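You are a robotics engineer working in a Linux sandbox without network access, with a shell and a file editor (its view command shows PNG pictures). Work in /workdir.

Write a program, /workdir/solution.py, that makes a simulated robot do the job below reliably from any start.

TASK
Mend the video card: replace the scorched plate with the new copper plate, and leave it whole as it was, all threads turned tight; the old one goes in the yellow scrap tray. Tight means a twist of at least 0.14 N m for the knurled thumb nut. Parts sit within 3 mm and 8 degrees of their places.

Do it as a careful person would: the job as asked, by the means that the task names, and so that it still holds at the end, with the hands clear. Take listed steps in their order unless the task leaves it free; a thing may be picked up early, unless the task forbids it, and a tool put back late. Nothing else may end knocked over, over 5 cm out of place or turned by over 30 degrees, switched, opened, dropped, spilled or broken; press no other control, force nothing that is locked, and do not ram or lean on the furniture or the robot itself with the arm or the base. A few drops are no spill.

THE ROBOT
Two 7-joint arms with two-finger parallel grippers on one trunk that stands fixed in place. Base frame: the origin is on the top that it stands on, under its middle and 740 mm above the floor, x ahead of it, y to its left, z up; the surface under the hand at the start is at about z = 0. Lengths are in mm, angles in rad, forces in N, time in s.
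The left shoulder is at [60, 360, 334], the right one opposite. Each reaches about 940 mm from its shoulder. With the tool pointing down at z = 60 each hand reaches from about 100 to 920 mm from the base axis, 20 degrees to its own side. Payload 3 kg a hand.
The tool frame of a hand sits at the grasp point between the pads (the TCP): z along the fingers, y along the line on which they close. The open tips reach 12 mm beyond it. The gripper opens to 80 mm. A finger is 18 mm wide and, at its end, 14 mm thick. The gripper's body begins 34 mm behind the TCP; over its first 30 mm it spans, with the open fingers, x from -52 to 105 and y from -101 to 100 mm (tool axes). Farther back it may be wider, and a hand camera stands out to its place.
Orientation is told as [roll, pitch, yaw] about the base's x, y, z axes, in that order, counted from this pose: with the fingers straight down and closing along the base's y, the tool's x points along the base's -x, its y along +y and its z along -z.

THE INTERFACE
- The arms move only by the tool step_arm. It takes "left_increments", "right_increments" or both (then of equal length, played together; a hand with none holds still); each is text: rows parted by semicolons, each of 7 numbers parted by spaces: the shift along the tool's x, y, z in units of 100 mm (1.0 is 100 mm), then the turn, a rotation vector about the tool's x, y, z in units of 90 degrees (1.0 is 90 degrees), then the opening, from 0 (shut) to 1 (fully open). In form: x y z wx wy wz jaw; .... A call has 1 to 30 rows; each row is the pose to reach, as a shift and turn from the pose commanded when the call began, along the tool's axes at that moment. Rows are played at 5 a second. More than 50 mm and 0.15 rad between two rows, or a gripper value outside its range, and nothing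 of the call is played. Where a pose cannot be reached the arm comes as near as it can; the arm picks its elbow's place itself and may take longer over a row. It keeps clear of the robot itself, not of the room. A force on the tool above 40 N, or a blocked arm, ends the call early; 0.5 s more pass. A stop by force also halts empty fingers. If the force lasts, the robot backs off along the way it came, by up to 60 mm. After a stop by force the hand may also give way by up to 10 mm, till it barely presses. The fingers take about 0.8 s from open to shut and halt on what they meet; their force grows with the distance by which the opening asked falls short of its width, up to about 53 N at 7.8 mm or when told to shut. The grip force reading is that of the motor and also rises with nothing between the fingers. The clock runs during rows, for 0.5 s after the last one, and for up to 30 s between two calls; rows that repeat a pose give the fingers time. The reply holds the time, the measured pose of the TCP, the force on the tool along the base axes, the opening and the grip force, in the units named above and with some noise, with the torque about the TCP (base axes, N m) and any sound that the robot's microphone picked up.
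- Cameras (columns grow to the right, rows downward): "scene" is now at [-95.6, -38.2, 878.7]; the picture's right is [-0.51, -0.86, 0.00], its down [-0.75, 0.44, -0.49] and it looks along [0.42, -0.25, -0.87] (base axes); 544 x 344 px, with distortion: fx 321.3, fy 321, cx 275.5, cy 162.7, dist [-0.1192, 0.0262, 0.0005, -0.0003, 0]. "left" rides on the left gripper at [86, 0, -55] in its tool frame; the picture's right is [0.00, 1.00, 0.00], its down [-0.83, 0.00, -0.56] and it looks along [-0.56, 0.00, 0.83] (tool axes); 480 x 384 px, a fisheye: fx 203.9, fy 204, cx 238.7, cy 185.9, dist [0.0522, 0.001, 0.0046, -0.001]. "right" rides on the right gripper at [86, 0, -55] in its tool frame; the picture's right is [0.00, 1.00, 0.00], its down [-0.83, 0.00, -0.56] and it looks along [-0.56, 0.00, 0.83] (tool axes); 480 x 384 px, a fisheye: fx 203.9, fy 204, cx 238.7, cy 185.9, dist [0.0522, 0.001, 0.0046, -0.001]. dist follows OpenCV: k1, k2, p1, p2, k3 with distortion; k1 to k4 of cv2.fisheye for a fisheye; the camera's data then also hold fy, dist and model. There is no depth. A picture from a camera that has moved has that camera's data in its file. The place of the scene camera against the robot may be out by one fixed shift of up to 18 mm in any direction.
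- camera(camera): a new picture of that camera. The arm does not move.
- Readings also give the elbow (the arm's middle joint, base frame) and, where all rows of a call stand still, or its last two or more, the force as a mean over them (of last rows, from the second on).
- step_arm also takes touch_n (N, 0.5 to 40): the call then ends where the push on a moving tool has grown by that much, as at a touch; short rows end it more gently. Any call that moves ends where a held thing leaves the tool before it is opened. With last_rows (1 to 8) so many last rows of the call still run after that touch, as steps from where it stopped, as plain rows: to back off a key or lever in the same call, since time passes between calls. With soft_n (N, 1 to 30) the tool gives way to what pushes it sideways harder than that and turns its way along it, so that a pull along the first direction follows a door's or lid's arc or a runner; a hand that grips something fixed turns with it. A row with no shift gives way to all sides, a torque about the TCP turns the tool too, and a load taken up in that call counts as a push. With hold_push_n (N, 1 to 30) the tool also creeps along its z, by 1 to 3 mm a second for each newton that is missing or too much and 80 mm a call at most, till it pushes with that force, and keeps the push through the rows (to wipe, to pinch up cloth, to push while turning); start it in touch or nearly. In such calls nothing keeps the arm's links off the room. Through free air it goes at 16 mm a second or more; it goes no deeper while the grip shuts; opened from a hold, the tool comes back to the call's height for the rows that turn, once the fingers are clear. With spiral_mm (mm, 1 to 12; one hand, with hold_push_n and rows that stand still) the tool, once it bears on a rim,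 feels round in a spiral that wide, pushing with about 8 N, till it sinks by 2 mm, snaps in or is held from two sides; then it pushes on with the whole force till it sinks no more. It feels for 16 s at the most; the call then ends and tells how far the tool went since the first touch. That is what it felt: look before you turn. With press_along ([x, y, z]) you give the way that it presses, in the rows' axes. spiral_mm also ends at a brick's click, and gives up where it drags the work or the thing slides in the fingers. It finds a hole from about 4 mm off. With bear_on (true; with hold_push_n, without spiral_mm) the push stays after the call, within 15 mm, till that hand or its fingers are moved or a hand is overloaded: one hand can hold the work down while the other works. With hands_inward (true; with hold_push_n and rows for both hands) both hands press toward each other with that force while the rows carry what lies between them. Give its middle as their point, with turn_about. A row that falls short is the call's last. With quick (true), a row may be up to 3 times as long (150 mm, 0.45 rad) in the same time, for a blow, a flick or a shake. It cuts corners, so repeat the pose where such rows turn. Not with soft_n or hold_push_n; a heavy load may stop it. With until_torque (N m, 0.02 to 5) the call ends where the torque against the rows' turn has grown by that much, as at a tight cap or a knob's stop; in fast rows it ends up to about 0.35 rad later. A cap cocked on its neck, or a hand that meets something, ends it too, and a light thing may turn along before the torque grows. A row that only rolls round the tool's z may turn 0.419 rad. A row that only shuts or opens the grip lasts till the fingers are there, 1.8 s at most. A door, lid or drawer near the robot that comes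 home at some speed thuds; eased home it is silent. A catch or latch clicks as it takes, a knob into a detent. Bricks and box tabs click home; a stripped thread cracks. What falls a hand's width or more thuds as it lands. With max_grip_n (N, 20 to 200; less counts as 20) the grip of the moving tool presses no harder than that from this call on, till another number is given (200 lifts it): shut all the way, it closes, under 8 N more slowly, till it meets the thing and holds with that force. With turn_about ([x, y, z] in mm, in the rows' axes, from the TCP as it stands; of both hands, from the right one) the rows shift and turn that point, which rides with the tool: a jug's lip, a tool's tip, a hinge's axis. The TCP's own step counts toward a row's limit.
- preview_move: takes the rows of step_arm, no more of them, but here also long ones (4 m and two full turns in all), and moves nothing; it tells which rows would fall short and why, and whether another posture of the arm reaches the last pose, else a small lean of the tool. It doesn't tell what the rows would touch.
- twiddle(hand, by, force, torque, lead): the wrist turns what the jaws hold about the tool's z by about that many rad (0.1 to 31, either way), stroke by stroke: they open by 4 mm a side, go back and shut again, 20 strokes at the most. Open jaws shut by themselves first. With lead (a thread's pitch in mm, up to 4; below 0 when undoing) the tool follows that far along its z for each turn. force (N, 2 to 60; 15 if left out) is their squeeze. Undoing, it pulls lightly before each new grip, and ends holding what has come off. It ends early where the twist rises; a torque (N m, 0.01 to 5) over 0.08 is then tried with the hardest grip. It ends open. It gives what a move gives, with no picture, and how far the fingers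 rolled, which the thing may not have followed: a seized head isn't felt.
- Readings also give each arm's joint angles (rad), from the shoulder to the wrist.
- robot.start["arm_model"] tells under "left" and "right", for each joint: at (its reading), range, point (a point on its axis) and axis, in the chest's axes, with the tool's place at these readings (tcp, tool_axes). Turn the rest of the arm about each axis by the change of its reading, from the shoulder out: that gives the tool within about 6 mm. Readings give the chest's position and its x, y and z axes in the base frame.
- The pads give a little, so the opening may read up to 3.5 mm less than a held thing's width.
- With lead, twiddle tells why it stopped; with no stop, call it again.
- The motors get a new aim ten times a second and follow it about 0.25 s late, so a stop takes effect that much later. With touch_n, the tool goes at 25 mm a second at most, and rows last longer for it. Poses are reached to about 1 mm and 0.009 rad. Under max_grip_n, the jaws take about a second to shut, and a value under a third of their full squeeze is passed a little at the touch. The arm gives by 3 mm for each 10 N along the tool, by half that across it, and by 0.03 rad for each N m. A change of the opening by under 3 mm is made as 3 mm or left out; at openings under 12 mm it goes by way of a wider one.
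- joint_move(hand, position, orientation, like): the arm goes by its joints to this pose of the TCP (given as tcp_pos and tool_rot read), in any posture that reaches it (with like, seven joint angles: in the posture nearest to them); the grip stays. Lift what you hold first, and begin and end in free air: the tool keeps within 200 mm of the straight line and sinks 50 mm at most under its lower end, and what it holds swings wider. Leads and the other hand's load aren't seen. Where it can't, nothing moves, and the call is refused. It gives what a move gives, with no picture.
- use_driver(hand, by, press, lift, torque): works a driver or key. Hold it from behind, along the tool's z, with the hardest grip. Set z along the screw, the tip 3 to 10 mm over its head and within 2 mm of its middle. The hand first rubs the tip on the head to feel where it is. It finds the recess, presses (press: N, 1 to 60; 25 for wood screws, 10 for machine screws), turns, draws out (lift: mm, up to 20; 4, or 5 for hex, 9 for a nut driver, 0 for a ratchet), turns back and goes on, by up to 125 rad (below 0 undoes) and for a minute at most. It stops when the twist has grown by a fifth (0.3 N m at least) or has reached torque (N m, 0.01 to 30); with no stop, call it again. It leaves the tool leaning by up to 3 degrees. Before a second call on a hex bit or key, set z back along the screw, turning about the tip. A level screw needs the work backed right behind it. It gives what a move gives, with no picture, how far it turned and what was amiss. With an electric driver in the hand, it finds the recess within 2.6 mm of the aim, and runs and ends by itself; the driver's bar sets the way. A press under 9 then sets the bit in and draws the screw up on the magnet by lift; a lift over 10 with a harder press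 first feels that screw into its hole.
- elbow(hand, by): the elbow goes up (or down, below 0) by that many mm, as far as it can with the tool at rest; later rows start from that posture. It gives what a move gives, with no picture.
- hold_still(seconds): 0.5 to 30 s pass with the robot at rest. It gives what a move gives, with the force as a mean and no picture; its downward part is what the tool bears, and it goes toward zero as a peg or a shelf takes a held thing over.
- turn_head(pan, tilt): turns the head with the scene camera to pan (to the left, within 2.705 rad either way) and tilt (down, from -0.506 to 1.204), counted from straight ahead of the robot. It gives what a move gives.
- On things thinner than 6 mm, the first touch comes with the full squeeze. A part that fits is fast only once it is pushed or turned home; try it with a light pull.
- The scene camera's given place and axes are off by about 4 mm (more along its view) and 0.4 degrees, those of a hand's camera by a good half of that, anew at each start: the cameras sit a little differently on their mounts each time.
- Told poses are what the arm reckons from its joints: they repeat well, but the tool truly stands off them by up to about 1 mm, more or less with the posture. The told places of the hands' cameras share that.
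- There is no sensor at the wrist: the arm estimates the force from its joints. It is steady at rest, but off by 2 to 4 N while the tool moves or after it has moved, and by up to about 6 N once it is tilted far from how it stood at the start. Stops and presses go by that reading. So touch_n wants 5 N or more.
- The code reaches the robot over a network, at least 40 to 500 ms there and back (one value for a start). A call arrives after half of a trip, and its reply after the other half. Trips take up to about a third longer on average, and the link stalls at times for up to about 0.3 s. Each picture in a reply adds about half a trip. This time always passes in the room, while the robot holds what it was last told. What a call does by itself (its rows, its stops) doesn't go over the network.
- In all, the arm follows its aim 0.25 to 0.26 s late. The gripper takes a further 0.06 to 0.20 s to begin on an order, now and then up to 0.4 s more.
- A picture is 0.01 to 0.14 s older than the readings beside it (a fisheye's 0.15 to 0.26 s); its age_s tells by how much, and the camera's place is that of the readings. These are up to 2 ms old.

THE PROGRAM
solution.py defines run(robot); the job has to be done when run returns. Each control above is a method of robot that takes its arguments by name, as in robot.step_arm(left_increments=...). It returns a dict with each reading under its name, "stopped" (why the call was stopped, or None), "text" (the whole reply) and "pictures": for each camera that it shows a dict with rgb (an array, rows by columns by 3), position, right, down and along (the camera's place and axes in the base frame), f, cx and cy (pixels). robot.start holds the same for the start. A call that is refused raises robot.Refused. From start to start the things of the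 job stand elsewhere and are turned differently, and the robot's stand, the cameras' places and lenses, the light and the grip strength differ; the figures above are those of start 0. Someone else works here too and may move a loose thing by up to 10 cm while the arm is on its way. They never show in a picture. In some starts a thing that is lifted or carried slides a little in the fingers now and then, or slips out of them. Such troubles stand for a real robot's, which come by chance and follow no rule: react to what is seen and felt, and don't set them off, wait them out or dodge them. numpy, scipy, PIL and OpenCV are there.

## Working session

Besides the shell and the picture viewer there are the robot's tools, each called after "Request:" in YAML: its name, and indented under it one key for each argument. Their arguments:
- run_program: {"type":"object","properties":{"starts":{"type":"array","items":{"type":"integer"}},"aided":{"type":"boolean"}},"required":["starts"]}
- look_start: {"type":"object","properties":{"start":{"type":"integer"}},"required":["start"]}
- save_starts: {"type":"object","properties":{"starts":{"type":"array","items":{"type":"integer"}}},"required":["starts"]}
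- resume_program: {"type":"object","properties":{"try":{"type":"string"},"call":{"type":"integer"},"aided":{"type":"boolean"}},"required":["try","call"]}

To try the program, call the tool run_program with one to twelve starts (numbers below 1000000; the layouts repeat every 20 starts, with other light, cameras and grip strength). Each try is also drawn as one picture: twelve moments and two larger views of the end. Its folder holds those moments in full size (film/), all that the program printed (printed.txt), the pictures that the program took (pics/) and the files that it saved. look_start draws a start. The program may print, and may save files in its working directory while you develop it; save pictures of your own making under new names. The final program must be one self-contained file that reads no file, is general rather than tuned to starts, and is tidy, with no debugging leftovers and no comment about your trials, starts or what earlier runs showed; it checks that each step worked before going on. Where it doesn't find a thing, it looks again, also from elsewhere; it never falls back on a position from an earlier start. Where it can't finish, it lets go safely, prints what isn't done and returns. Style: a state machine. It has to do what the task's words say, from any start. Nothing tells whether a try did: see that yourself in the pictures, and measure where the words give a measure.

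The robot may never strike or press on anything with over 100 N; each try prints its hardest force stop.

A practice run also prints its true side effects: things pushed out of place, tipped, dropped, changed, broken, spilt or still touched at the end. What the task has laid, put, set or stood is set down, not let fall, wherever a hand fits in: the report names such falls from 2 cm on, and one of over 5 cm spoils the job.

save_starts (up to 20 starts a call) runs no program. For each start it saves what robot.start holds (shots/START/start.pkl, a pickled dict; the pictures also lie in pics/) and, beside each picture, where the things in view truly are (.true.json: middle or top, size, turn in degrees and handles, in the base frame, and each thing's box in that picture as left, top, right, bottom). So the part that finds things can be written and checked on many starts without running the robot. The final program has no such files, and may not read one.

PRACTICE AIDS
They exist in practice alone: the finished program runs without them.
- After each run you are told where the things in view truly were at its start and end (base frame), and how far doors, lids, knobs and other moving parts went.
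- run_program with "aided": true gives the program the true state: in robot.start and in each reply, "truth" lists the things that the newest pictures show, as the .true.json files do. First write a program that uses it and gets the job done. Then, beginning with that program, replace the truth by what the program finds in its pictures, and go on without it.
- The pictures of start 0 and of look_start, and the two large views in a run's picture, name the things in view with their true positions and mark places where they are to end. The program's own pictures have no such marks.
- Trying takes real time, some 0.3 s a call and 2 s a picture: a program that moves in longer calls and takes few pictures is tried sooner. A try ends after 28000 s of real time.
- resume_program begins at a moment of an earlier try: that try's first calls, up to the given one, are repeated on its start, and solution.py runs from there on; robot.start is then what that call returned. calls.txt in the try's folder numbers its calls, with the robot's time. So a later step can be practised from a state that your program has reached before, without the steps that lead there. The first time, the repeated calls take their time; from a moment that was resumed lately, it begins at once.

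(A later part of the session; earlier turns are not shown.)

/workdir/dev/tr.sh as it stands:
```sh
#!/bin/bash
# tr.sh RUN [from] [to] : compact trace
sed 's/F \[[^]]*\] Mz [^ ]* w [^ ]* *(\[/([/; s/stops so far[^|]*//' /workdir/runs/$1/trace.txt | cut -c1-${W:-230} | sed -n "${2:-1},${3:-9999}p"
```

```bash
cd /workdir; W=330 dev/tr.sh 022_start5 70 96 | grep -v joint_move; echo; W=200 dev/tr.sh 022_start5 125 153 | grep -v joint_move
```

```text
   #59 t126 l rows12  [194.5, -16.0, 71.1] [-0.005, 0.003, 1.306] F [-1.9, -4.0, -2.6] Mz 0.07 w 32.6  
   #60 t129 l rows12 {'max_grip_n': 45} [194.8, -15.9, 71.6] [-0.002, 0.004, -1.041] F [-0.6, -5.1, -1.6] Mz -0.07 w 18.5  
   #61 t133 l rows12  [194.8, -16.6, 70.7] [0.004, 0.002, 1.307] F [0.5, -3.8, -1.0] Mz -0.09 w 32.6  
   #62 t136 l rows12 {'max_grip_n': 45} [194.6, -15.3, 72.4] [0.003, 0.002, -1.042] F [0.2, -0.4, 2.5] Mz -0.09 w 18.5  
   #63 t140 l rows12  [194.7, -16.0, 71.3] [0.0, 0.0, 1.306] F [-0.7, -3.8, -0.9] Mz 0.01 w 32.6  
   #64 t144 l rows12 {'max_grip_n': 45} [194.9, -15.8, 71.8] [-0.002, -0.004, -1.044] F [0.5, -2.0, -2.6] Mz -0.11 w 18.5  
   #65 t146 l rows6 {'touch_n': 12} [195.1, -15.8, 77.3] [-0.002, -0.004, -1.046] F [-1.1, -2.2, -2.8] Mz -0.28 w 18.5  
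   #66 t147 l rows1  [195.0, -15.8, 72.0] [-0.002, -0.006, -1.046] F [-2.4, -2.4, -2.0] Mz 0.0 w 18.5  
   #67 t151 l rows12  [194.9, -16.2, 72.3] [0.002, 0.002, 1.306] F [-0.3, -1.6, -0.5] Mz 0.01 w 32.6  
== PARK_NUT first nut left t151
  plans 4 0.4s [ 0.19 -0.23  1.07  2.88  0.31  0.54 -0.61] slack 21.5
  plans 27 2.7s [-0.01 -0.51  1.41  2.89  1.03  0.59 -1.13] slack 17.4
   #68 t156 l rows2  [194.7, -16.2, 114.3] [0.0, 0.002, 1.314] F [-0.8, -2.1, -0.4] Mz -0.03 w 32.6  
  plans 6 1.1s [-0.25  0.24  1.36  2.7  -0.55  0.45 -3.09] slack 22.0
   #71 t161 l rows3  [194.8, -15.9, 114.0] [0.0, 0.0, 1.576] F [-2.4, -1.8, -1.6] Mz -0.16 w 38.5  
   #72 picture 10 nut [195.0, 156.0, 64.0] y-90.0 t0; nut [195.0, -16.0, 68.0] y8.0 t0
  fit NUT 1 [194.38 -15.57  80.38   0.    -0.   -89.76] q0.94 moved [-0.54 -0.5   0.    0.    0.   -0.  ]
   #73 t162 l rows1  [194.5, -16.4, 102.4] [0.0, 0.0, 1.576] F [-0.5, -3.3, -1.2] Mz 0.15 w 38.5  
   #74 t165 l rows9 {'touch_n': 7} [194.4, -15.8, 72.4] [0.0, 0.0, 1.576] F [-0.4, -1.4, 1.0] Mz 0.12 w 38.5  
   #75 t167 l rows3  [195.2, -15.9, 72.7] [0.0, 0.0, 1.576] F [0.2, -1.4, -0.1] Mz 0.0 w 38.5  
   #76 t168 l rows3 {'max_grip_n': 200} [194.8, -16.0, 72.7] [0.0, 0.002, 1.575] F [-1.2, -1.9, 0.1] Mz -0.03 w 19.8  
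   #77 t170 l rows6 {'touch_n': 14} [194.8, -15.9, 72.7] [0.0, 0.002, 1.576] F [-0.2, -1.4, -0.1] Mz -0.03 w 19.8  stopped in row 2 (left hand): the force on the tool changed by as much as was asked; the commanded pose now lies on the row's line, as far along as the tool got
   #78 t171 l rows1 {'touch_n': 5.0} [194.8, -15.9, 72.7] [0.0, 0.0, 1.576] F [0.2, -1.3, -0.1] Mz -0.03 w 19.6  stopped in row 1 (left hand): the force on the tool changed by as much as was asked; the commanded pose now lies on the row's line, as far along as the tool got
   #79 t173 l rows3  [194.8, -15.9, 72.6] [0.0, 0.0, 1.576] F [0.4, -1.2, 0.0] Mz -0.01 w 37.6  
   #80 t175 l rows6  [195.0, -16.2, 114.7] [0.0, 0.0, 1.576] F [-0.1, -2.8, -3.3] Mz -0.14 w 37.6  
PRINT Trouble at "take the thumb nuts off": the first nut does not come away.

== UNDO_NUT first nut left t197
  plans 6 1.4s [-0.34  0.44  1.41  2.67 -0.88  0.58 -3.13] slack 21.8
   #100 t212 l rows3  [194.1, -16.1, 114.9] [-0.002, 0.002, 1.309] F [1.5, -1.6, 0.7] Mz -0.01 w 37.4  
   #101 picture 15 nut [195.0, 156.0, 64.0] y-90.0 t0; nut [195.0, -16.0, 68.0] y9.0 t0
  fit NUT 1 [194.52 -15.68  80.57   0.    -0.   -90.  ] q1.00 moved [-0.27  0.23 -0.    0.   -0.   -0.  ]
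   #102 t214 l rows1  [194.3, -16.1, 103.0] [-0.002, 0.002, 1.311] F [-1.0, -4.9, 0.0] Mz 0.11 w 37.4  
   #103 t217 l rows9 {'touch_n': 7} [193.9, -15.7, 72.5] [-0.002, 0.002, 1.309] F [-0.1, -3.3, -1.1] Mz 0.16 w 37.4  
   #104 t220 l rows12 {'max_grip_n': 45} [196.4, -18.5, 73.1] [-0.002, -0.003, -1.052] F [5.2, -8.4, -0.8] Mz -0.15 w 18.5  
   #105 t222 l rows6 {'touch_n': 12} [195.6, -18.2, 78.2] [0.002, -0.005, -1.051] F [1.5, -8.1, -3.8] Mz -0.12 w 18.5  
   #106 t224 l rows1  [195.8, -17.5, 74.0] [0.003, -0.005, -1.051] F [2.8, -7.0, 0.8] Mz -0.04 w 18.5  
   #107 t228 l rows12  [194.5, -15.9, 73.8] [-0.002, 0.003, 1.3] F [2.0, -3.2, -0.1] Mz 0.02 w 31.5  
== PARK_NUT first nut left t228
   #108 t229 l rows2  [194.1, -15.7, 115.0] [-0.001, 0.004, 1.309] F [0.2, -3.4, 0.2] Mz -0.04 w 31.5  
  plans 6 1.2s [-0.33  0.42  1.41  2.67 -0.85  0.57 -3.41] slack 21.6
   #111 t234 l rows3  [194.1, -15.6, 114.7] [0.0, 0.004, 1.046] F [0.8, -3.7, -1.7] Mz -0.09 w 37.4  
   #112 picture 16 nut [195.0, 156.0, 64.0] y-90.0 t0; nut [195.0, -16.0, 68.0] y7.0 t0
  fit NUT 1 [194.41 -15.91  81.    -0.     0.   -90.  ] q1.00 moved [-0.04  0.12  0.   -0.    0.    0.  ]
   #113 t236 l rows1  [194.3, -15.8, 103.0] [0.0, 0.004, 1.046] F [0.6, -4.2, -1.8] Mz 0.17 w 37.4  
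   #114 t238 l rows9 {'touch_n': 7} [194.5, -15.6, 72.8] [0.0, 0.004, 1.046] F [-1.7, -2.6, 1.0] Mz 0.17 w 37.4  
   #115 t240 l rows3 {'max_grip_n': 200} [195.0, -15.8, 72.9] [-0.002, 0.004, 1.046] F [1.4, -3.4, 1.1] Mz 0.18 w 19.8  
   #116 t242 l rows5 {'touch_n': 14} [194.6, -15.8, 73.0] [0.0, 0.004, 1.046] F [0.1, -3.8, 2.2] Mz 0.17 w 19.6  stopped in row 2 (left hand): the force on the tool changed by as much as was asked; th
   #117 t243 l rows1 {'touch_n': 5.0} [194.6, -15.9, 72.9] [0.0, 0.004, 1.046] F [-0.1, -3.8, 2.2] Mz 0.17 w 19.6  stopped in row 1 (left hand): the force on the tool changed by as much as was asked; 
   #118 t245 l rows3  [194.6, -15.9, 72.8] [0.0, 0.004, 1.046] F [-0.1, -3.6, 2.3] Mz 0.15 w 37.6  
   #119 t247 l rows6  [194.6, -15.7, 114.7] [0.0, 0.004, 1.046] F [-2.0, -5.8, -1.4] Mz -0.21 w 37.6  
PRINT Trouble at "take the thumb nuts off": the first nut does not come away.
```

```bash
cd /workdir && W=200 dev/tr.sh 022_start0 212 392 | grep -v "joint_move\|plans" | cut -c1-190 | grep "fit\|slide\|==\|picture\|PRINT"
```

```text
== PARK_COOLER shroud right t420
   #191 picture 17 sink [246.0, -280.0, 30.0] y-90.0 t0; fan [245.0, -247.0, 42.0] y-90.0 t0; fan [246.0, -313.0, 42.0] y-90.0 t0; shroud [246.0, -280.0, 38.0] y-90.0 t0
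  fit SHROUD 1 [ 246.33 -281.31   52.     -0.     -0.    -89.15] q0.87 moved [ 0.41  0.58  0.   -0.   -0.    0.56]
   #196 picture 18 sink [246.0, -280.0, 30.0] y-90.0 t0; fan [245.0, -247.0, 42.0] y-90.0 t0; fan [246.0, -313.0, 42.0] y-90.0 t0; shroud [247.0, -280.0, 91.0] y-90.0 t0
  fit SHROUD 1 [ 246.26 -278.43  108.26    0.78    0.61  -89.32] q0.44 moved [-2.78  0.    3.37  0.    1.   -0.  ]
  slide inf [  0.19   0.     1.2    0.   179.89   0.  ]
   #203 picture 19 sink [246.0, -280.0, 30.0] y-90.0 t0; fan [245.0, -247.0, 42.0] y-90.0 t0; fan [246.0, -313.0, 42.0] y-90.0 t0; shroud [376.0, -229.0, 15.0] y-90.0 t0
  fit SHROUD 1 [ 377.1  -230.98   29.      0.      0.    -89.96] q1.00 moved [ 0.48  1.19  0.    0.    0.   -0.18]
== PARK_COOLER heat sink right t453
   #218 picture 20 sink [246.0, -280.0, 30.0] y-90.0 t0; fan [245.0, -247.0, 42.0] y-90.0 t0; fan [246.0, -313.0, 42.0] y-90.0 t0; shroud [376.0, -229.0, 15.0] y-90.0 t0
  fit SINK 1 [ 246.22 -280.64   48.     -0.      0.    -89.38] q0.81 moved [-0.27  0.48  0.   -0.   -0.    0.33]
   #223 picture 21 sink [246.0, -280.0, 86.0] y-90.0 t0; fan [246.0, -247.0, 98.0] y-90.0 t0; fan [246.0, -313.0, 98.0] y-90.0 t0; shroud [376.0, -229.0, 15.0] y-90.0 t0
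  fit SINK 1 [ 246.02 -280.9   104.83   -0.39   -0.22  -89.2 ] q0.78 moved [ 0.26  0.    0.33  0.   -0.39  0.  ]
  slide 1.07 [   1.79   -0.    -10.68 -179.55    0.    -12.69]
   #231 picture 22 sink [193.0, -21.0, 10.0] y30.0 t0; fan [165.0, -37.0, 22.0] y30.0 t0; fan [222.0, -4.0, 22.0] y30.0 t0; shroud [376.0, -229.0, 15.0] y-90.0 t0
  fit SINK 1 [194.22 -22.08  28.     0.    -0.    29.99] q0.87 moved [-0.32 -1.36  0.    0.   -0.   -0.51]
== SCRAP_OLD_PLATE scorched plate right t509
   #238 picture 23 scorched [245.0, -280.0, 17.0] y-90.0 t0; tray [366.0, -568.0, 12.0] y-90.0 t0
  fit OLD_PLATE 1 [ 246.25 -280.13   20.     -0.      0.    -89.2 ] q0.95 moved [-0.77  0.51  0.   -0.   -0.    0.51]
   #245 picture 24 scorched [247.0, -279.0, 41.0] y-90.0 t0; tray [366.0, -568.0, 12.0] y-90.0 t0
  fit OLD_PLATE 1 [ 246.16 -279.23   44.11   -0.13    0.23  -89.35] q0.80 moved [-0.01  0.    0.   -0.    0.07  0.  ]
  slide 0.03 [ -2.28  -0.     8.92 179.1   -0.    17.98]
   #248 picture 25 scorched [365.0, -569.0, 42.0] y-91.0 t0; tray [366.0, -568.0, 12.0] y-90.0 t0
  fit TRAY 1 [ 366.44 -568.68   24.      0.      0.      0.36] q0.88 moved [ 2.71 -0.58  0.    0.    0.    0.42]
   #253 picture 26 scorched [364.0, -569.0, 7.0] y-90.0 t0; tray [366.0, -568.0, 12.0] y-90.0 t0
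  fit OLD_PLATE 1 [ 364.66 -568.61   10.     -0.08   -0.08  -90.21] q0.90 moved [ 0.45  1.06  0.   -0.   -0.   -0.11]
== FIT_NEW_PLATE copper plate right t546
   #285 picture 27 copper [193.0, -496.0, 16.0] y-67.0 t0
  fit NEW_PLATE 1 [ 195.17 -496.5    19.      0.     -0.     23.36] q0.89 moved [ 2.02  0.14  0.    0.   -0.    0.53]
   #290 picture 28 copper [194.0, -497.0, 41.0] y-67.0 t0
  fit NEW_PLATE 1 [ 195.47 -496.44   43.14   -0.     -0.82   23.41] q0.13 moved [-0.03 -0.   -0.66  0.   -0.8  -0.  ]
  slide inf [ -1.86   0.     9.21   0.   168.48   0.  ]
PRINT Trouble at "fit the copper plate": the copper plate slid in the fingers.
== RECOVER copper plate right t610
   #297 picture 29 copper [332.0, -457.0, 3.0] y0.0 t0
  fit NEW_PLATE 1 [ 332.96 -457.26    6.     -0.      0.     90.6 ] q0.79 moved [-1.85 -1.14  0.    0.    0.    0.51]
== FIT_NEW_PLATE copper plate right t624
   #304 picture 30 copper [332.0, -457.0, 3.0] y0.0 t0
  fit NEW_PLATE 1 [ 333.04 -458.97    6.     -0.      0.     90.42] q0.86 moved [-1.71 -0.06  0.   -0.   -0.   -0.17]
   #309 picture 31 copper [333.0, -457.0, 41.0] y0.0 t0
  fit NEW_PLATE 1 [ 332.71 -458.92   44.      0.23   -0.41   90.33] q0.04 moved [ 0.05 -0.    0.5   0.   -0.41  0.  ]
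  slide inf [ -0.05   0.     7.7  180.    -0.    -0.27]
PRINT Trouble at "fit the copper plate": the copper plate slid in the fingers.
== RECOVER copper plate right t646
   #316 picture 32 copper [332.0, -453.0, 3.0] y0.0 t0
  fit NEW_PLATE 1 [ 332.96 -455.07    6.      0.     -0.     90.58] q0.95 moved [ 0.09 -0.94  0.   -0.   -0.    0.25]
== FIT_NEW_PLATE copper plate right t656
   #324 picture 33 copper [332.0, -453.0, 3.0] y0.0 t0
  fit NEW_PLATE 1 [ 333.27 -453.59    6.      0.     -0.     90.54] q0.66 moved [ 1.48 -0.33  0.    0.   -0.   -0.04]
   #329 picture 34 copper [333.0, -453.0, 41.0] y1.0 t0
  fit NEW_PLATE 1 [ 333.   -453.08   44.02    0.03   -0.03   90.58] q0.08 moved [ 0.01 -0.    0.42 -0.   -0.04  0.  ]
  slide inf [ -0.23   0.     8.     0.   179.89   0.  ]
PRINT Trouble at "fit the copper plate": the copper plate slid in the fingers.
== RECOVER copper plate right t680
```

```bash
cd /workdir; ls; wc -l src/*; ls runs 2>/dev/null | tail -5; cat src/10_geometry.py src/40_arm.py
```

```text
__pycache__
dev
pics
runs
shots
solution.py
src
src_stack_backup
start0
tmp
  108 src/10_geometry.py
  149 src/20_kinematics.py
  219 src/30_planner.py
  173 src/40_arm.py
  256 src/50_vision.py
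  204 src/55_things.py
  256 src/60_handling.py
  398 src/70_job.py
 1763 total
019_start0
020_start0
021_start0
022_start0
022_start5
"""Mends a video card: swaps the scorched plate under its cooler for the new copper plate.

Lengths are in mm, angles in rad, forces in N. A pose is a 4 x 4 matrix in the base frame.
"""
import contextlib
import copy
import dataclasses
import enum
import itertools
import math

import cv2
import numpy as np
from scipy.sparse.csgraph import dijkstra
from scipy.spatial.transform import Rotation

# ----------------------------------------------------------------------------- geometry

FINGERS_DOWN = np.diag([-1.0, 1.0, -1.0, 1.0])
inv = np.linalg.inv
norm = np.linalg.norm


def wrap(angle, period=2 * math.pi):
    return (angle + period / 2) % period - period / 2


def pose(position=(0, 0, 0), turn=(0, 0, 0)):
    matrix = np.eye(4)
    matrix[:3, :3] = Rotation.from_rotvec(np.asarray(turn, float)).as_matrix()
    matrix[:3, 3] = position
    return matrix


def level(x, y, z=0.0, yaw=0.0):
    return pose((x, y, z), (0, 0, yaw))


def shifted(matrix, x=0.0, y=0.0, z=0.0):
    return level(x, y, z) @ matrix


def at_height(matrix, z):
    return shifted(matrix, z=z - matrix[2, 3])


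def yaw_of(matrix):
    return math.atan2(matrix[1, 0], matrix[0, 0])


def tilt_of(matrix):
    return math.acos(min(1.0, abs(matrix[2, 2])))


def turn_of(matrix):
    return Rotation.from_matrix(matrix[:3, :3]).as_rotvec()


def carry(matrix, points):
    """Points given in the frame of a pose, in the frame that the pose is given in."""
    return np.asarray(points, float) @ matrix[:3, :3].T + matrix[:3, 3]


def carry_each(matrices, points):
    return np.array([carry(matrix, points) for matrix in matrices])


def gap(a, b):
    """Distance and angle between two poses."""
    between = inv(a) @ b
    return norm(between[:3, 3]), norm(turn_of(between))


def blend(a, b, share):
    between = inv(a) @ b
    return a @ pose(between[:3, 3] * share, turn_of(between) * share)


def densify(path, step, turn_step):
    """The poses after the first along a path, no more than a step apart."""
    poses = []
    for a, b in zip(path, path[1:]):
        distance, angle = gap(a, b)
        count = max(1, math.ceil(distance / step - 1e-6), math.ceil(angle / turn_step - 1e-6))
        poses += [blend(a, b, i / count) for i in range(1, count + 1)]
    return poses


def grid(xs, ys, z=0.0):
    return np.stack(np.broadcast_arrays(*np.meshgrid(xs, ys), z), -1)


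class Box:
    """A solid block, given by the pose of the middle of its top and its size."""

    def __init__(self, top, size):
        self.half = np.array(size, float) / 2
        self.to_box = inv(top @ level(0, 0, -self.half[2]))
        self.top = top[2, 3] + np.abs(top[2, :2]) @ self.half[:2]

    def distance(self, points):
        beyond = np.abs(carry(self.to_box, points)) - self.half
        return norm(np.maximum(beyond, 0), axis=-1) + np.minimum(beyond.max(-1), 0)

    def ground_distance(self, points):
        return norm(np.maximum(np.abs(carry(self.to_box, points)[..., :2]) - self.half[:2], 0), axis=-1)


# ----------------------------------------------------------------------------- moving an arm

REST = np.array([-1.2, -0.15, 0.0, 1.9, 0.0, 1.8, -0.8])
ROLL_STEP = 0.4
HOP = 0.4
FULL_GRIP = 200


class Trouble(Exception):
    """A step did not work out; the job looks again and tries anew."""


class NoWay(Trouble):
    """The arm can't get to where it is needed."""


class Bumped(Trouble):
    """The arm has met something on a way that seemed free."""


def rows_text(start, rows):
    """(pose, opening) rows as the robot takes them, with turns that count on past a half turn."""
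    lines, before = [], np.zeros(3)
    for tool, jaw in rows:
        step = inv(start) @ tool
        turn = turn_of(step)
        axis = turn / max(norm(turn), 1e-9)
        before = min((turn, turn - 2 * math.pi * axis), key=lambda choice: norm(choice - before))
        lines.append(' '.join('%.5f' % value for value in (*step[:3, 3] / 100, *before / (math.pi / 2), jaw)))
    return '; '.join(lines)


def rolled(tool, angle, rise=0.0):
    """Close poses that roll the tool about its z by an angle while it rises."""
    count = math.ceil(abs(angle) / ROLL_STEP)
    return [shifted(tool @ pose(turn=(0, 0, angle * i / count)), z=rise * i / count) for i in range(1, count + 1)]


class Arm:
    """One arm: its readings, the pose it was last told, its camera and its moves."""

    def __init__(self, robot, hand, room):
        self.robot, self.hand, self.room = robot, hand, room
        self.take(robot.start)
        self.aim = self.tool.copy()
        self.jaw = min(1.0, self.width / 80)
        self.lens_shift, self.calibrated = np.zeros(6), False
        self.whites = [white_of(robot.start['pictures'][hand])]

    def take(self, reply):
        def reading(name):
            return np.array(reply[f'{self.hand}_{name}'], float)

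        self.stopped = reply['stopped']
        self.tool = pose(reading('tcp_pos'), Rotation.from_euler('xyz', reading('tool_rot')).as_rotvec()) @ FINGERS_DOWN
        self.force = reading('mean force' if f'{self.hand}_mean force' in reply else 'force')
        self.twist = reading('moment')[2]
        self.width = float(reading('grip_width'))
        self.joints = self.room.joints[self.hand] = reading('joint angles')

    def look(self):
        picture = self.robot.camera(camera=self.hand)['pictures'][self.hand]
        if self.tool[2, 3] > UNSEEN_HEIGHT:
            self.whites.append(white_of(picture))
        return View(picture, self.lens_shift, self.tool, self.width, np.median(self.whites, 0))

    def play(self, rows, **options):
        """Plays (pose, opening) rows; tells whether the arm got to the last one."""
        for first in range(0, len(rows), 30):
            part = rows[first:first + 30]
            self.take(self.robot.step_arm(**{self.hand + '_increments': rows_text(self.aim, part)}, **options))
            self.aim, self.jaw = part[-1]
            distance, angle = gap(self.aim, self.tool)
            if self.stopped or distance > 6 or angle > 0.06:
                self.aim = self.tool.copy()
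                return False
        return True

    def move(self, *path, speed=120.0, jaw=None, rest=0, **options):
        jaw = self.jaw if jaw is None else jaw
        tools = densify([self.aim, *path], speed / 5, 0.14)
        return self.play([(tool, jaw) for tool in tools + tools[-1:] * rest], **options)

    def set_jaw(self, width, **options):
        return self.play([(self.aim, min(1.0, width / 80))] * 3, **options)

    def settle(self, target, lever=10.0, close=0.35):
        """Corrects the aim till the tool stands at a pose that it is near, coming down on it each time."""
        for _ in range(5):
            miss = inv(self.tool) @ target
            ends = np.array([(-lever, 0, 0), (lever, 0, 0)])
            if norm((carry(miss, ends) - ends) * (1, 1, 0.6), axis=-1).max() < close:
                return
            aim = self.aim @ blend(np.eye(4), miss, 0.65)
            if not self.move(shifted(aim, z=4), aim, speed=40, rest=1):
                raise Trouble('the hand did not get to its place')

    def lower(self, depth, force=5.0, speed=15.0):
        """Goes straight down till it touches; tells whether it did."""
        self.move(shifted(self.aim, z=-depth), speed=speed, touch_n=force)
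        return bool(self.stopped)

    def feel_round(self, radius, force=5.0):
        """Bears down and feels round in a spiral for the opening that the held thing fits."""
        down = self.aim[2, :3] * -1
        self.play([(self.aim, self.jaw)] * 3, hold_push_n=force, spiral_mm=radius, press_along=down.tolist())
        self.aim = self.tool.copy()

    def hover(self, tool, rise, **options):
        """Goes up or down to a height over a pose."""
        now = self.aim[2, 3] - tool[2, 3]
        rises = np.linspace(now, rise, 2 + int(abs(rise - now) / 22))[1:]
        return self.move(*(raised(self.hand, tool, height) for height in rises), **options)

    def rise(self, height=TRAVEL_HEIGHT):
        if self.aim[2, 3] < height - 1:
            self.hover(self.aim, height - self.aim[2, 3])

    def can_follow(self, path):
        rows = densify([self.aim, *path], 400, 1.5)
        if len(rows) > 30:
            rows = rows[:3] + rows[3:-3:math.ceil((len(rows) - 6) / 24)] + rows[-3:]
        text = rows_text(self.aim, [(tool, self.jaw) for tool in rows])
        return 'would fall short' not in self.robot.preview_move(**{self.hand + '_increments': text})['text']

    def hop(self, joints):
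        tool = tool_pose(self.hand, joints)
        angles = Rotation.from_matrix((tool @ FINGERS_DOWN)[:3, :3]).as_euler('xyz')
        try:
            self.take(self.robot.joint_move(hand=self.hand, position=tool[:3, 3].tolist(),
                                            orientation=angles.tolist(), like=joints.tolist()))
        except self.robot.Refused:
            return False
        arrived = not self.stopped and gap(tool, self.tool)[0] < 6
        self.aim = tool if arrived else self.tool.copy()
        if self.stopped:
            raise Bumped('the arm met something on its way')
        return arrived and norm(np.subtract(*link_frames([joints, self.joints])[0]), axis=-1).max() < 35

    def travel(self, goal):
        """Goes to a posture through free air, in hops short enough to keep to the route; tells whether it got there."""
        for seed in range(3):
            route = self.room.route(self.hand, self.joints, goal, seed)
            if route is None:
                continue
            hops = []
            for a, b in zip([self.joints] + route, route):
                count = max(1, math.ceil(np.abs((b - a) * JOINT_WEIGHTS).max() / HOP))
                hops += [a + (b - a) * i / count for i in range(1, count + 1)]
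            if all(self.hop(joints) for joints in hops):
                return True
        return False

    def stand_by(self):
        self.rise()
        return self.travel(REST)

    def get_ready(self, options, wanted=6):
        """Travels to the start of the best (cost, path, detail) option that it can follow; gives the detail."""
        self.rise()
        for posture, path, detail in self.room.plans(self.hand, options, wanted)[:5]:
            if self.travel(posture) and self.can_follow(path):
                return detail
        raise NoWay('the arm found no way')

    def way_on(self, options):
        """The detail of the best option that the arm can follow as it stands."""
        for _, path, detail in self.room.plans(self.hand, options, 3, from_here=True)[:8]:
            if self.can_follow(path):
                return detail
        raise NoWay('the arm found no way on')
```

```bash
cd /workdir; cat src/60_handling.py
```

```text
# ----------------------------------------------------------------------------- looking round and handling parts

OVERVIEW_HEIGHT = 325.0
HAND_UNDERSIDE = np.vstack([grid((-30, 0, 30), np.linspace(-100, 100, 9), -34).reshape(-1, 3),
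                            grid((-9, 9), (-40, -20, 20, 40), 12).reshape(-1, 3), [(87, 0, -41), (105, 0, -41)]])
DETOURS = [(0, 0), (4, 60), (4, -60), (8, 130), (8, -130)]
THREAD_PITCH = 0.7
FLAT_ANGLE = math.pi / 4


def underside_with(part, grip):
    """The lowest points of the hand and of the part that it holds, in the tool's frame."""
    return np.vstack([HAND_UNDERSIDE, carry(inv(grip), part.kind.underside)])


def squared(held, grip):
    """How a part sits once the pads have shut on it: they leave it only its shift and turn in their plane."""
    off = held @ grip
    return pose(off[:3, 3] * (1, 0, 1), turn_of(off) * (0, 1, 0)) @ inv(grip)


def cheapest_first(options):
    return sorted(options, key=lambda option: option[0])


class Handling:
    """The working arm's skills: to look round, and to pick up, carry, set down, insert and turn parts."""

    def __init__(self, arm, room):
        self.arm, self.room = arm, room
        self.carried = None
        self.held = np.eye(4)
        self.pocket = np.eye(4)
        self.chance = np.random.default_rng(0)
        self.variety = 0.0

    def varied(self, options):
        """Options by their cost, which after a trouble is shaken a little so that the next try differs."""
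        return cheapest_first((cost + self.variety * self.chance.random(), *rest) for cost, *rest in options)

    def look_round(self, centre, height):
        """Views of a point from above it, or as near as the arm gets, with the hand turned four ways."""
        arm, options = self.arm, []
        yaw, offsets = yaw_of(arm.tool @ FINGERS_DOWN), (0, -40, 40, -90, 90, -150, 150)
        for x, y, turn, lift in itertools.product(offsets, offsets, (0, -1, 1), (0, 50)):
            tool = level(centre[0] + x, centre[1] + y, height + lift, yaw + turn) @ FINGERS_DOWN
            options.append((math.hypot(x, y) * 25 / height + abs(turn) + lift / 5, [tool], None))
        arm.get_ready(self.varied(options), wanted=3)
        arm.set_jaw(80)
        views, stand = [arm.look()], arm.joints
        for turn in (1, 2, 3, -1, -2, -3):
            posture = stand + np.eye(7)[6] * turn * 1.35 * np.sign(stand[6] + 0.8)
            if len(views) < 4 and self.room.slack(arm.hand, posture, travelling=True) > 0 and arm.travel(posture):
                arm.set_jaw(80)
                views.append(arm.look())
        return views

    def clears_rim(self, tool):
        """The plate's pocket has notches for the fingers only on two sides."""
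        local = inv(self.pocket) @ tool
        return norm(local[:3, 3]) > 20 or abs(local[1, 1]) > 0.9

    def choices(self, part, grips, targets, start=None):
        """Grips and targets that the hand has room for, as (cost, want of room, grip, target, first and last pose)."""
        for grip_cost, grip in grips:
            first = part.place @ grip if start is None else start
            if start is None and not (self.clears_rim(first) and self.room.can_reach(self.arm.hand, way_up(self.arm.hand, first)[::-1])):
                continue
            lasts = [target @ grip for _, target in targets]
            for (target_cost, target), last, slack in zip(targets, lasts, self.room.hand_slack(lasts)):
                want = max(0.0, AMPLE_SLACK - slack)
                if slack > (0 if start is None else -4) and self.clears_rim(last):
                    yield grip_cost + target_cost + want + 3 * gap(first, last)[1], want, grip, target, first, last

    def skims(self, part, grips, targets, start=None):
        """The ways to bring a part low over the table, from where it lies or from a tool's pose that holds it."""
        room, hand = self.room, self.arm.hand
        choices = [(cost + detour_cost, detour, *rest) for cost, *rest in self.choices(part, grips, targets, start)
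                   for detour_cost, detour in DETOURS]
        for cost, detour, want, grip, target, first, last in self.varied(choices)[:2500]:
            chord = last[:2, 3] - first[:2, 3]
            aside = np.array([-chord[1], chord[0]]) * detour / max(norm(chord), 60)
            way = room.skim([first, shifted(blend(first, last, 0.5), *aside), last], underside_with(part, grip))
            if room.tall_slack(carry_each(way, carry(inv(grip), part.kind.body)), -2.0).min() > 0:
                lead_in = way_up(hand, first)[::-1] if start is None else [first]
                yield cost - want, lead_in + way + way_up(hand, last), (grip, target, way)

    def way_down(self, part, grip, tool):
        """Poses from the height of travel down to a tool's; near the table they keep a held part straight."""
        above = self.room.skim([tool], underside_with(part, grip))[0]
        return way_up(self.arm.hand, above)[::-1] + [tool]

    def lifts(self, part, targets):
        """The ways to lift a part high, with grips that can come down on a target from there."""
        room, hand, usable = self.room, self.arm.hand, []
        for cost, _, grip, target, first, last in self.varied(self.choices(part, part.kind.grips, targets))[:600]:
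            if not any(grip is known for known in usable) and room.can_reach(hand, self.way_down(part, grip, last)):
                usable.append(grip)
                yield cost, self.way_down(part, grip, first), (grip, target, None)

    def confirm(self, part, within=7.0):
        """Looks whether a part lies where it is thought to, and notes its exact place."""
        place, quality = part.kind.fit([self.arm.look()], part.place)
        distance, angle = gap(place, part.place)
        if quality < part.kind.sure or distance > within or angle > 0.15:
            raise Trouble(f'the {part.name} is not where it was')
        if distance > part.kind.blur:
            part.place = place

    def straddle(self, part, grip):
        """From above a part, brings the open fingers round it."""
        arm, kind = self.arm, part.kind
        arm.hover(part.place @ grip, kind.depth + 22, jaw=kind.opening / 80, rest=2)
        self.confirm(part)
        target = part.place @ grip
        arm.hover(target, kind.depth + 10)
        if not arm.hover(target, 0, speed=20, rest=1, touch_n=7):
            raise Trouble(f'the fingers met something at the {part.name}')
        arm.settle(target, close=0.5)

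    def holds(self, kind):
        return kind.size[1] - 5 < self.arm.width < kind.size[1] + 3

    def fetch(self, part, targets):
        """Picks a part up with a grip that lets it be brought to one of the targets; gives how far it slid."""
        arm, kind = self.arm, part.kind
        self.room.low.pop(part.name, None)
        try:
            try:
                grip = arm.get_ready(self.skims(part, kind.grips, targets))[0]
            except NoWay:
                grip = arm.get_ready(self.lifts(part, targets))[0]
            self.straddle(part, grip)
            arm.set_jaw(0, max_grip_n=FULL_GRIP)
            if not self.holds(kind):
                raise Trouble(f'the fingers missed the {part.name}')
        finally:
            part.put(part.place)
        del self.room.low[part.name]
        self.carried, part.fitted = part, False
        self.held = squared(inv(arm.tool) @ part.place, grip)
        start = arm.aim
        arm.move(*self.room.skim([start], underside_with(part, grip)), speed=25, rest=1, touch_n=14)
        if arm.stopped and self.holds(kind):
            arm.lower(arm.aim[2, 3] - start[2, 3] + 1)
            self.release()
            part.loose = False
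            raise Trouble(f'the {part.name} does not come away')
        self.check_hold()
        return self.slide()

    def check_hold(self):
        part = self.carried
        part.place = self.arm.tool @ self.held
        if not self.holds(part.kind):
            self.carried = None
            raise Trouble(f'the {part.name} slipped out of the fingers')

    def slide(self):
        """Looks at the held part and notes how it sits; gives how far it has slid, inf where that doesn't show."""
        kind, before = self.carried.kind, self.arm.tool @ self.held
        place, quality = kind.fit_held(self.arm.look(), before)
        if quality < kind.sure:
            return math.inf
        slid = norm(carry(place, kind.underside) - carry(before, kind.underside), axis=-1).max()
        if slid > kind.blur:
            self.held = inv(self.arm.tool) @ place
        return slid

    def bring(self, targets):
        """Carries the held part to above one of the targets, and gives that."""
        arm, part, grip = self.arm, self.carried, inv(self.held)
        try:
            _, target, way = arm.way_on(self.skims(part, [(0, grip)], targets, arm.aim))
        except NoWay:
            self.room.load = carry(self.held, part.kind.body)
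            try:
                target = arm.get_ready(self.varied((cost, self.way_down(part, grip, target @ grip), target)
                                                   for cost, target in targets if self.clears_rim(target @ grip)))
            finally:
                self.room.load = np.zeros((0, 3))
            way = self.room.skim([target @ grip], underside_with(part, grip))
        arrived = arm.move(*way, speed=110, rest=2)
        self.check_hold()
        if not arrived:
            raise Trouble(f'the {self.carried.name} was held up on its way')
        return target

    def height_over(self, target):
        return (self.arm.tool @ self.held)[2, 3] - target[2, 3]

    def set_down(self, target):
        """Lowers the held part till it stands on something, and lets go."""
        arm = self.arm
        touched = arm.lower(max(1.0, self.height_over(target) - 10), 6, speed=25) or arm.lower(25, 6, speed=12)
        self.check_hold()
        if not touched or self.height_over(target) > 11:
            self.room.low[f'blocked {len(self.room.low)}'] = Box(target, self.carried.kind.size)
            raise Trouble(f'the {self.carried.name} did not come to stand')
        self.release()

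    def open_fingers(self):
        """Opens the fingers clear of whatever may be between them."""
        self.arm.set_jaw(max(self.arm.width + 11, NUT.opening))

    def release(self):
        arm, part = self.arm, self.carried
        part.put(arm.tool @ self.held)
        self.carried = None
        arm.set_jaw(part.kind.opening)
        arm.hover(arm.aim, part.kind.depth + 22, speed=60, rest=2)

    def insert(self, target, entry, play):
        """Lowers the held part into a seat that begins so high above its target; tells whether it is home."""
        arm, kind = self.arm, self.carried.kind
        ready = shifted(target, z=entry + 4) @ inv(self.held)
        arm.move(shifted(ready, z=4), ready, speed=40, rest=1, touch_n=7)
        arm.settle(ready, lever=kind.size[0] / 2)
        if not arm.lower(min(entry + 8, 12), speed=8) and entry > 4:
            arm.lower(entry - 4, speed=15)
        self.check_hold()
        if self.height_over(target) > play:
            arm.feel_round(3)
            self.check_hold()
        return self.height_over(target) <= play

    def take_up_turning(self, nut, way):
        """Brings the open fingers round a nut with as much room to turn as can be had; gives the stroke."""
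        options = []
        for flats, yaw in itertools.product(range(1, 6), np.linspace(0, 2 * math.pi, 48, endpoint=False)):
            grip, stroke = grip_pose(yaw, 0, NUT.depth, 0), way * flats * FLAT_ANGLE
            tool = nut.place @ grip
            options.append((24 / flats, way_up(self.arm.hand, tool)[::-1] + rolled(tool, stroke), (grip, stroke)))
        grip, stroke = self.arm.get_ready(self.varied(options))
        self.straddle(nut, grip)
        return stroke

    def turn(self, start, stroke, squeeze, **options):
        """Shuts the fingers on the nut and turns it, following its thread; gives how far the hand rolled."""
        arm = self.arm
        tools = [start] + rolled(start, stroke, -stroke * THREAD_PITCH / (2 * math.pi))
        arm.play([(tool, 0.0) for tool in tools + tools[-1:]], max_grip_n=squeeze, **options)
        if not self.holds(NUT):
            raise Trouble('the fingers missed the nut')
        return wrap(turn_of(inv(start) @ arm.tool)[2] - stroke / 2) + stroke / 2

    def wind_back(self, start, turned):
        """Opens the fingers and rolls back; gives the start of the next stroke."""
        arm, jaw = self.arm, 32 / 80
        start = shifted(start, z=-turned * THREAD_PITCH / (2 * math.pi))
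        tools = rolled(start, turned)[::-1] if abs(turned) > 0.01 else []
        if not arm.play([(arm.aim, jaw)] + [(tool, jaw) for tool in tools + [start]]):
            raise Trouble('the hand was held up at the nut')
        return start
```

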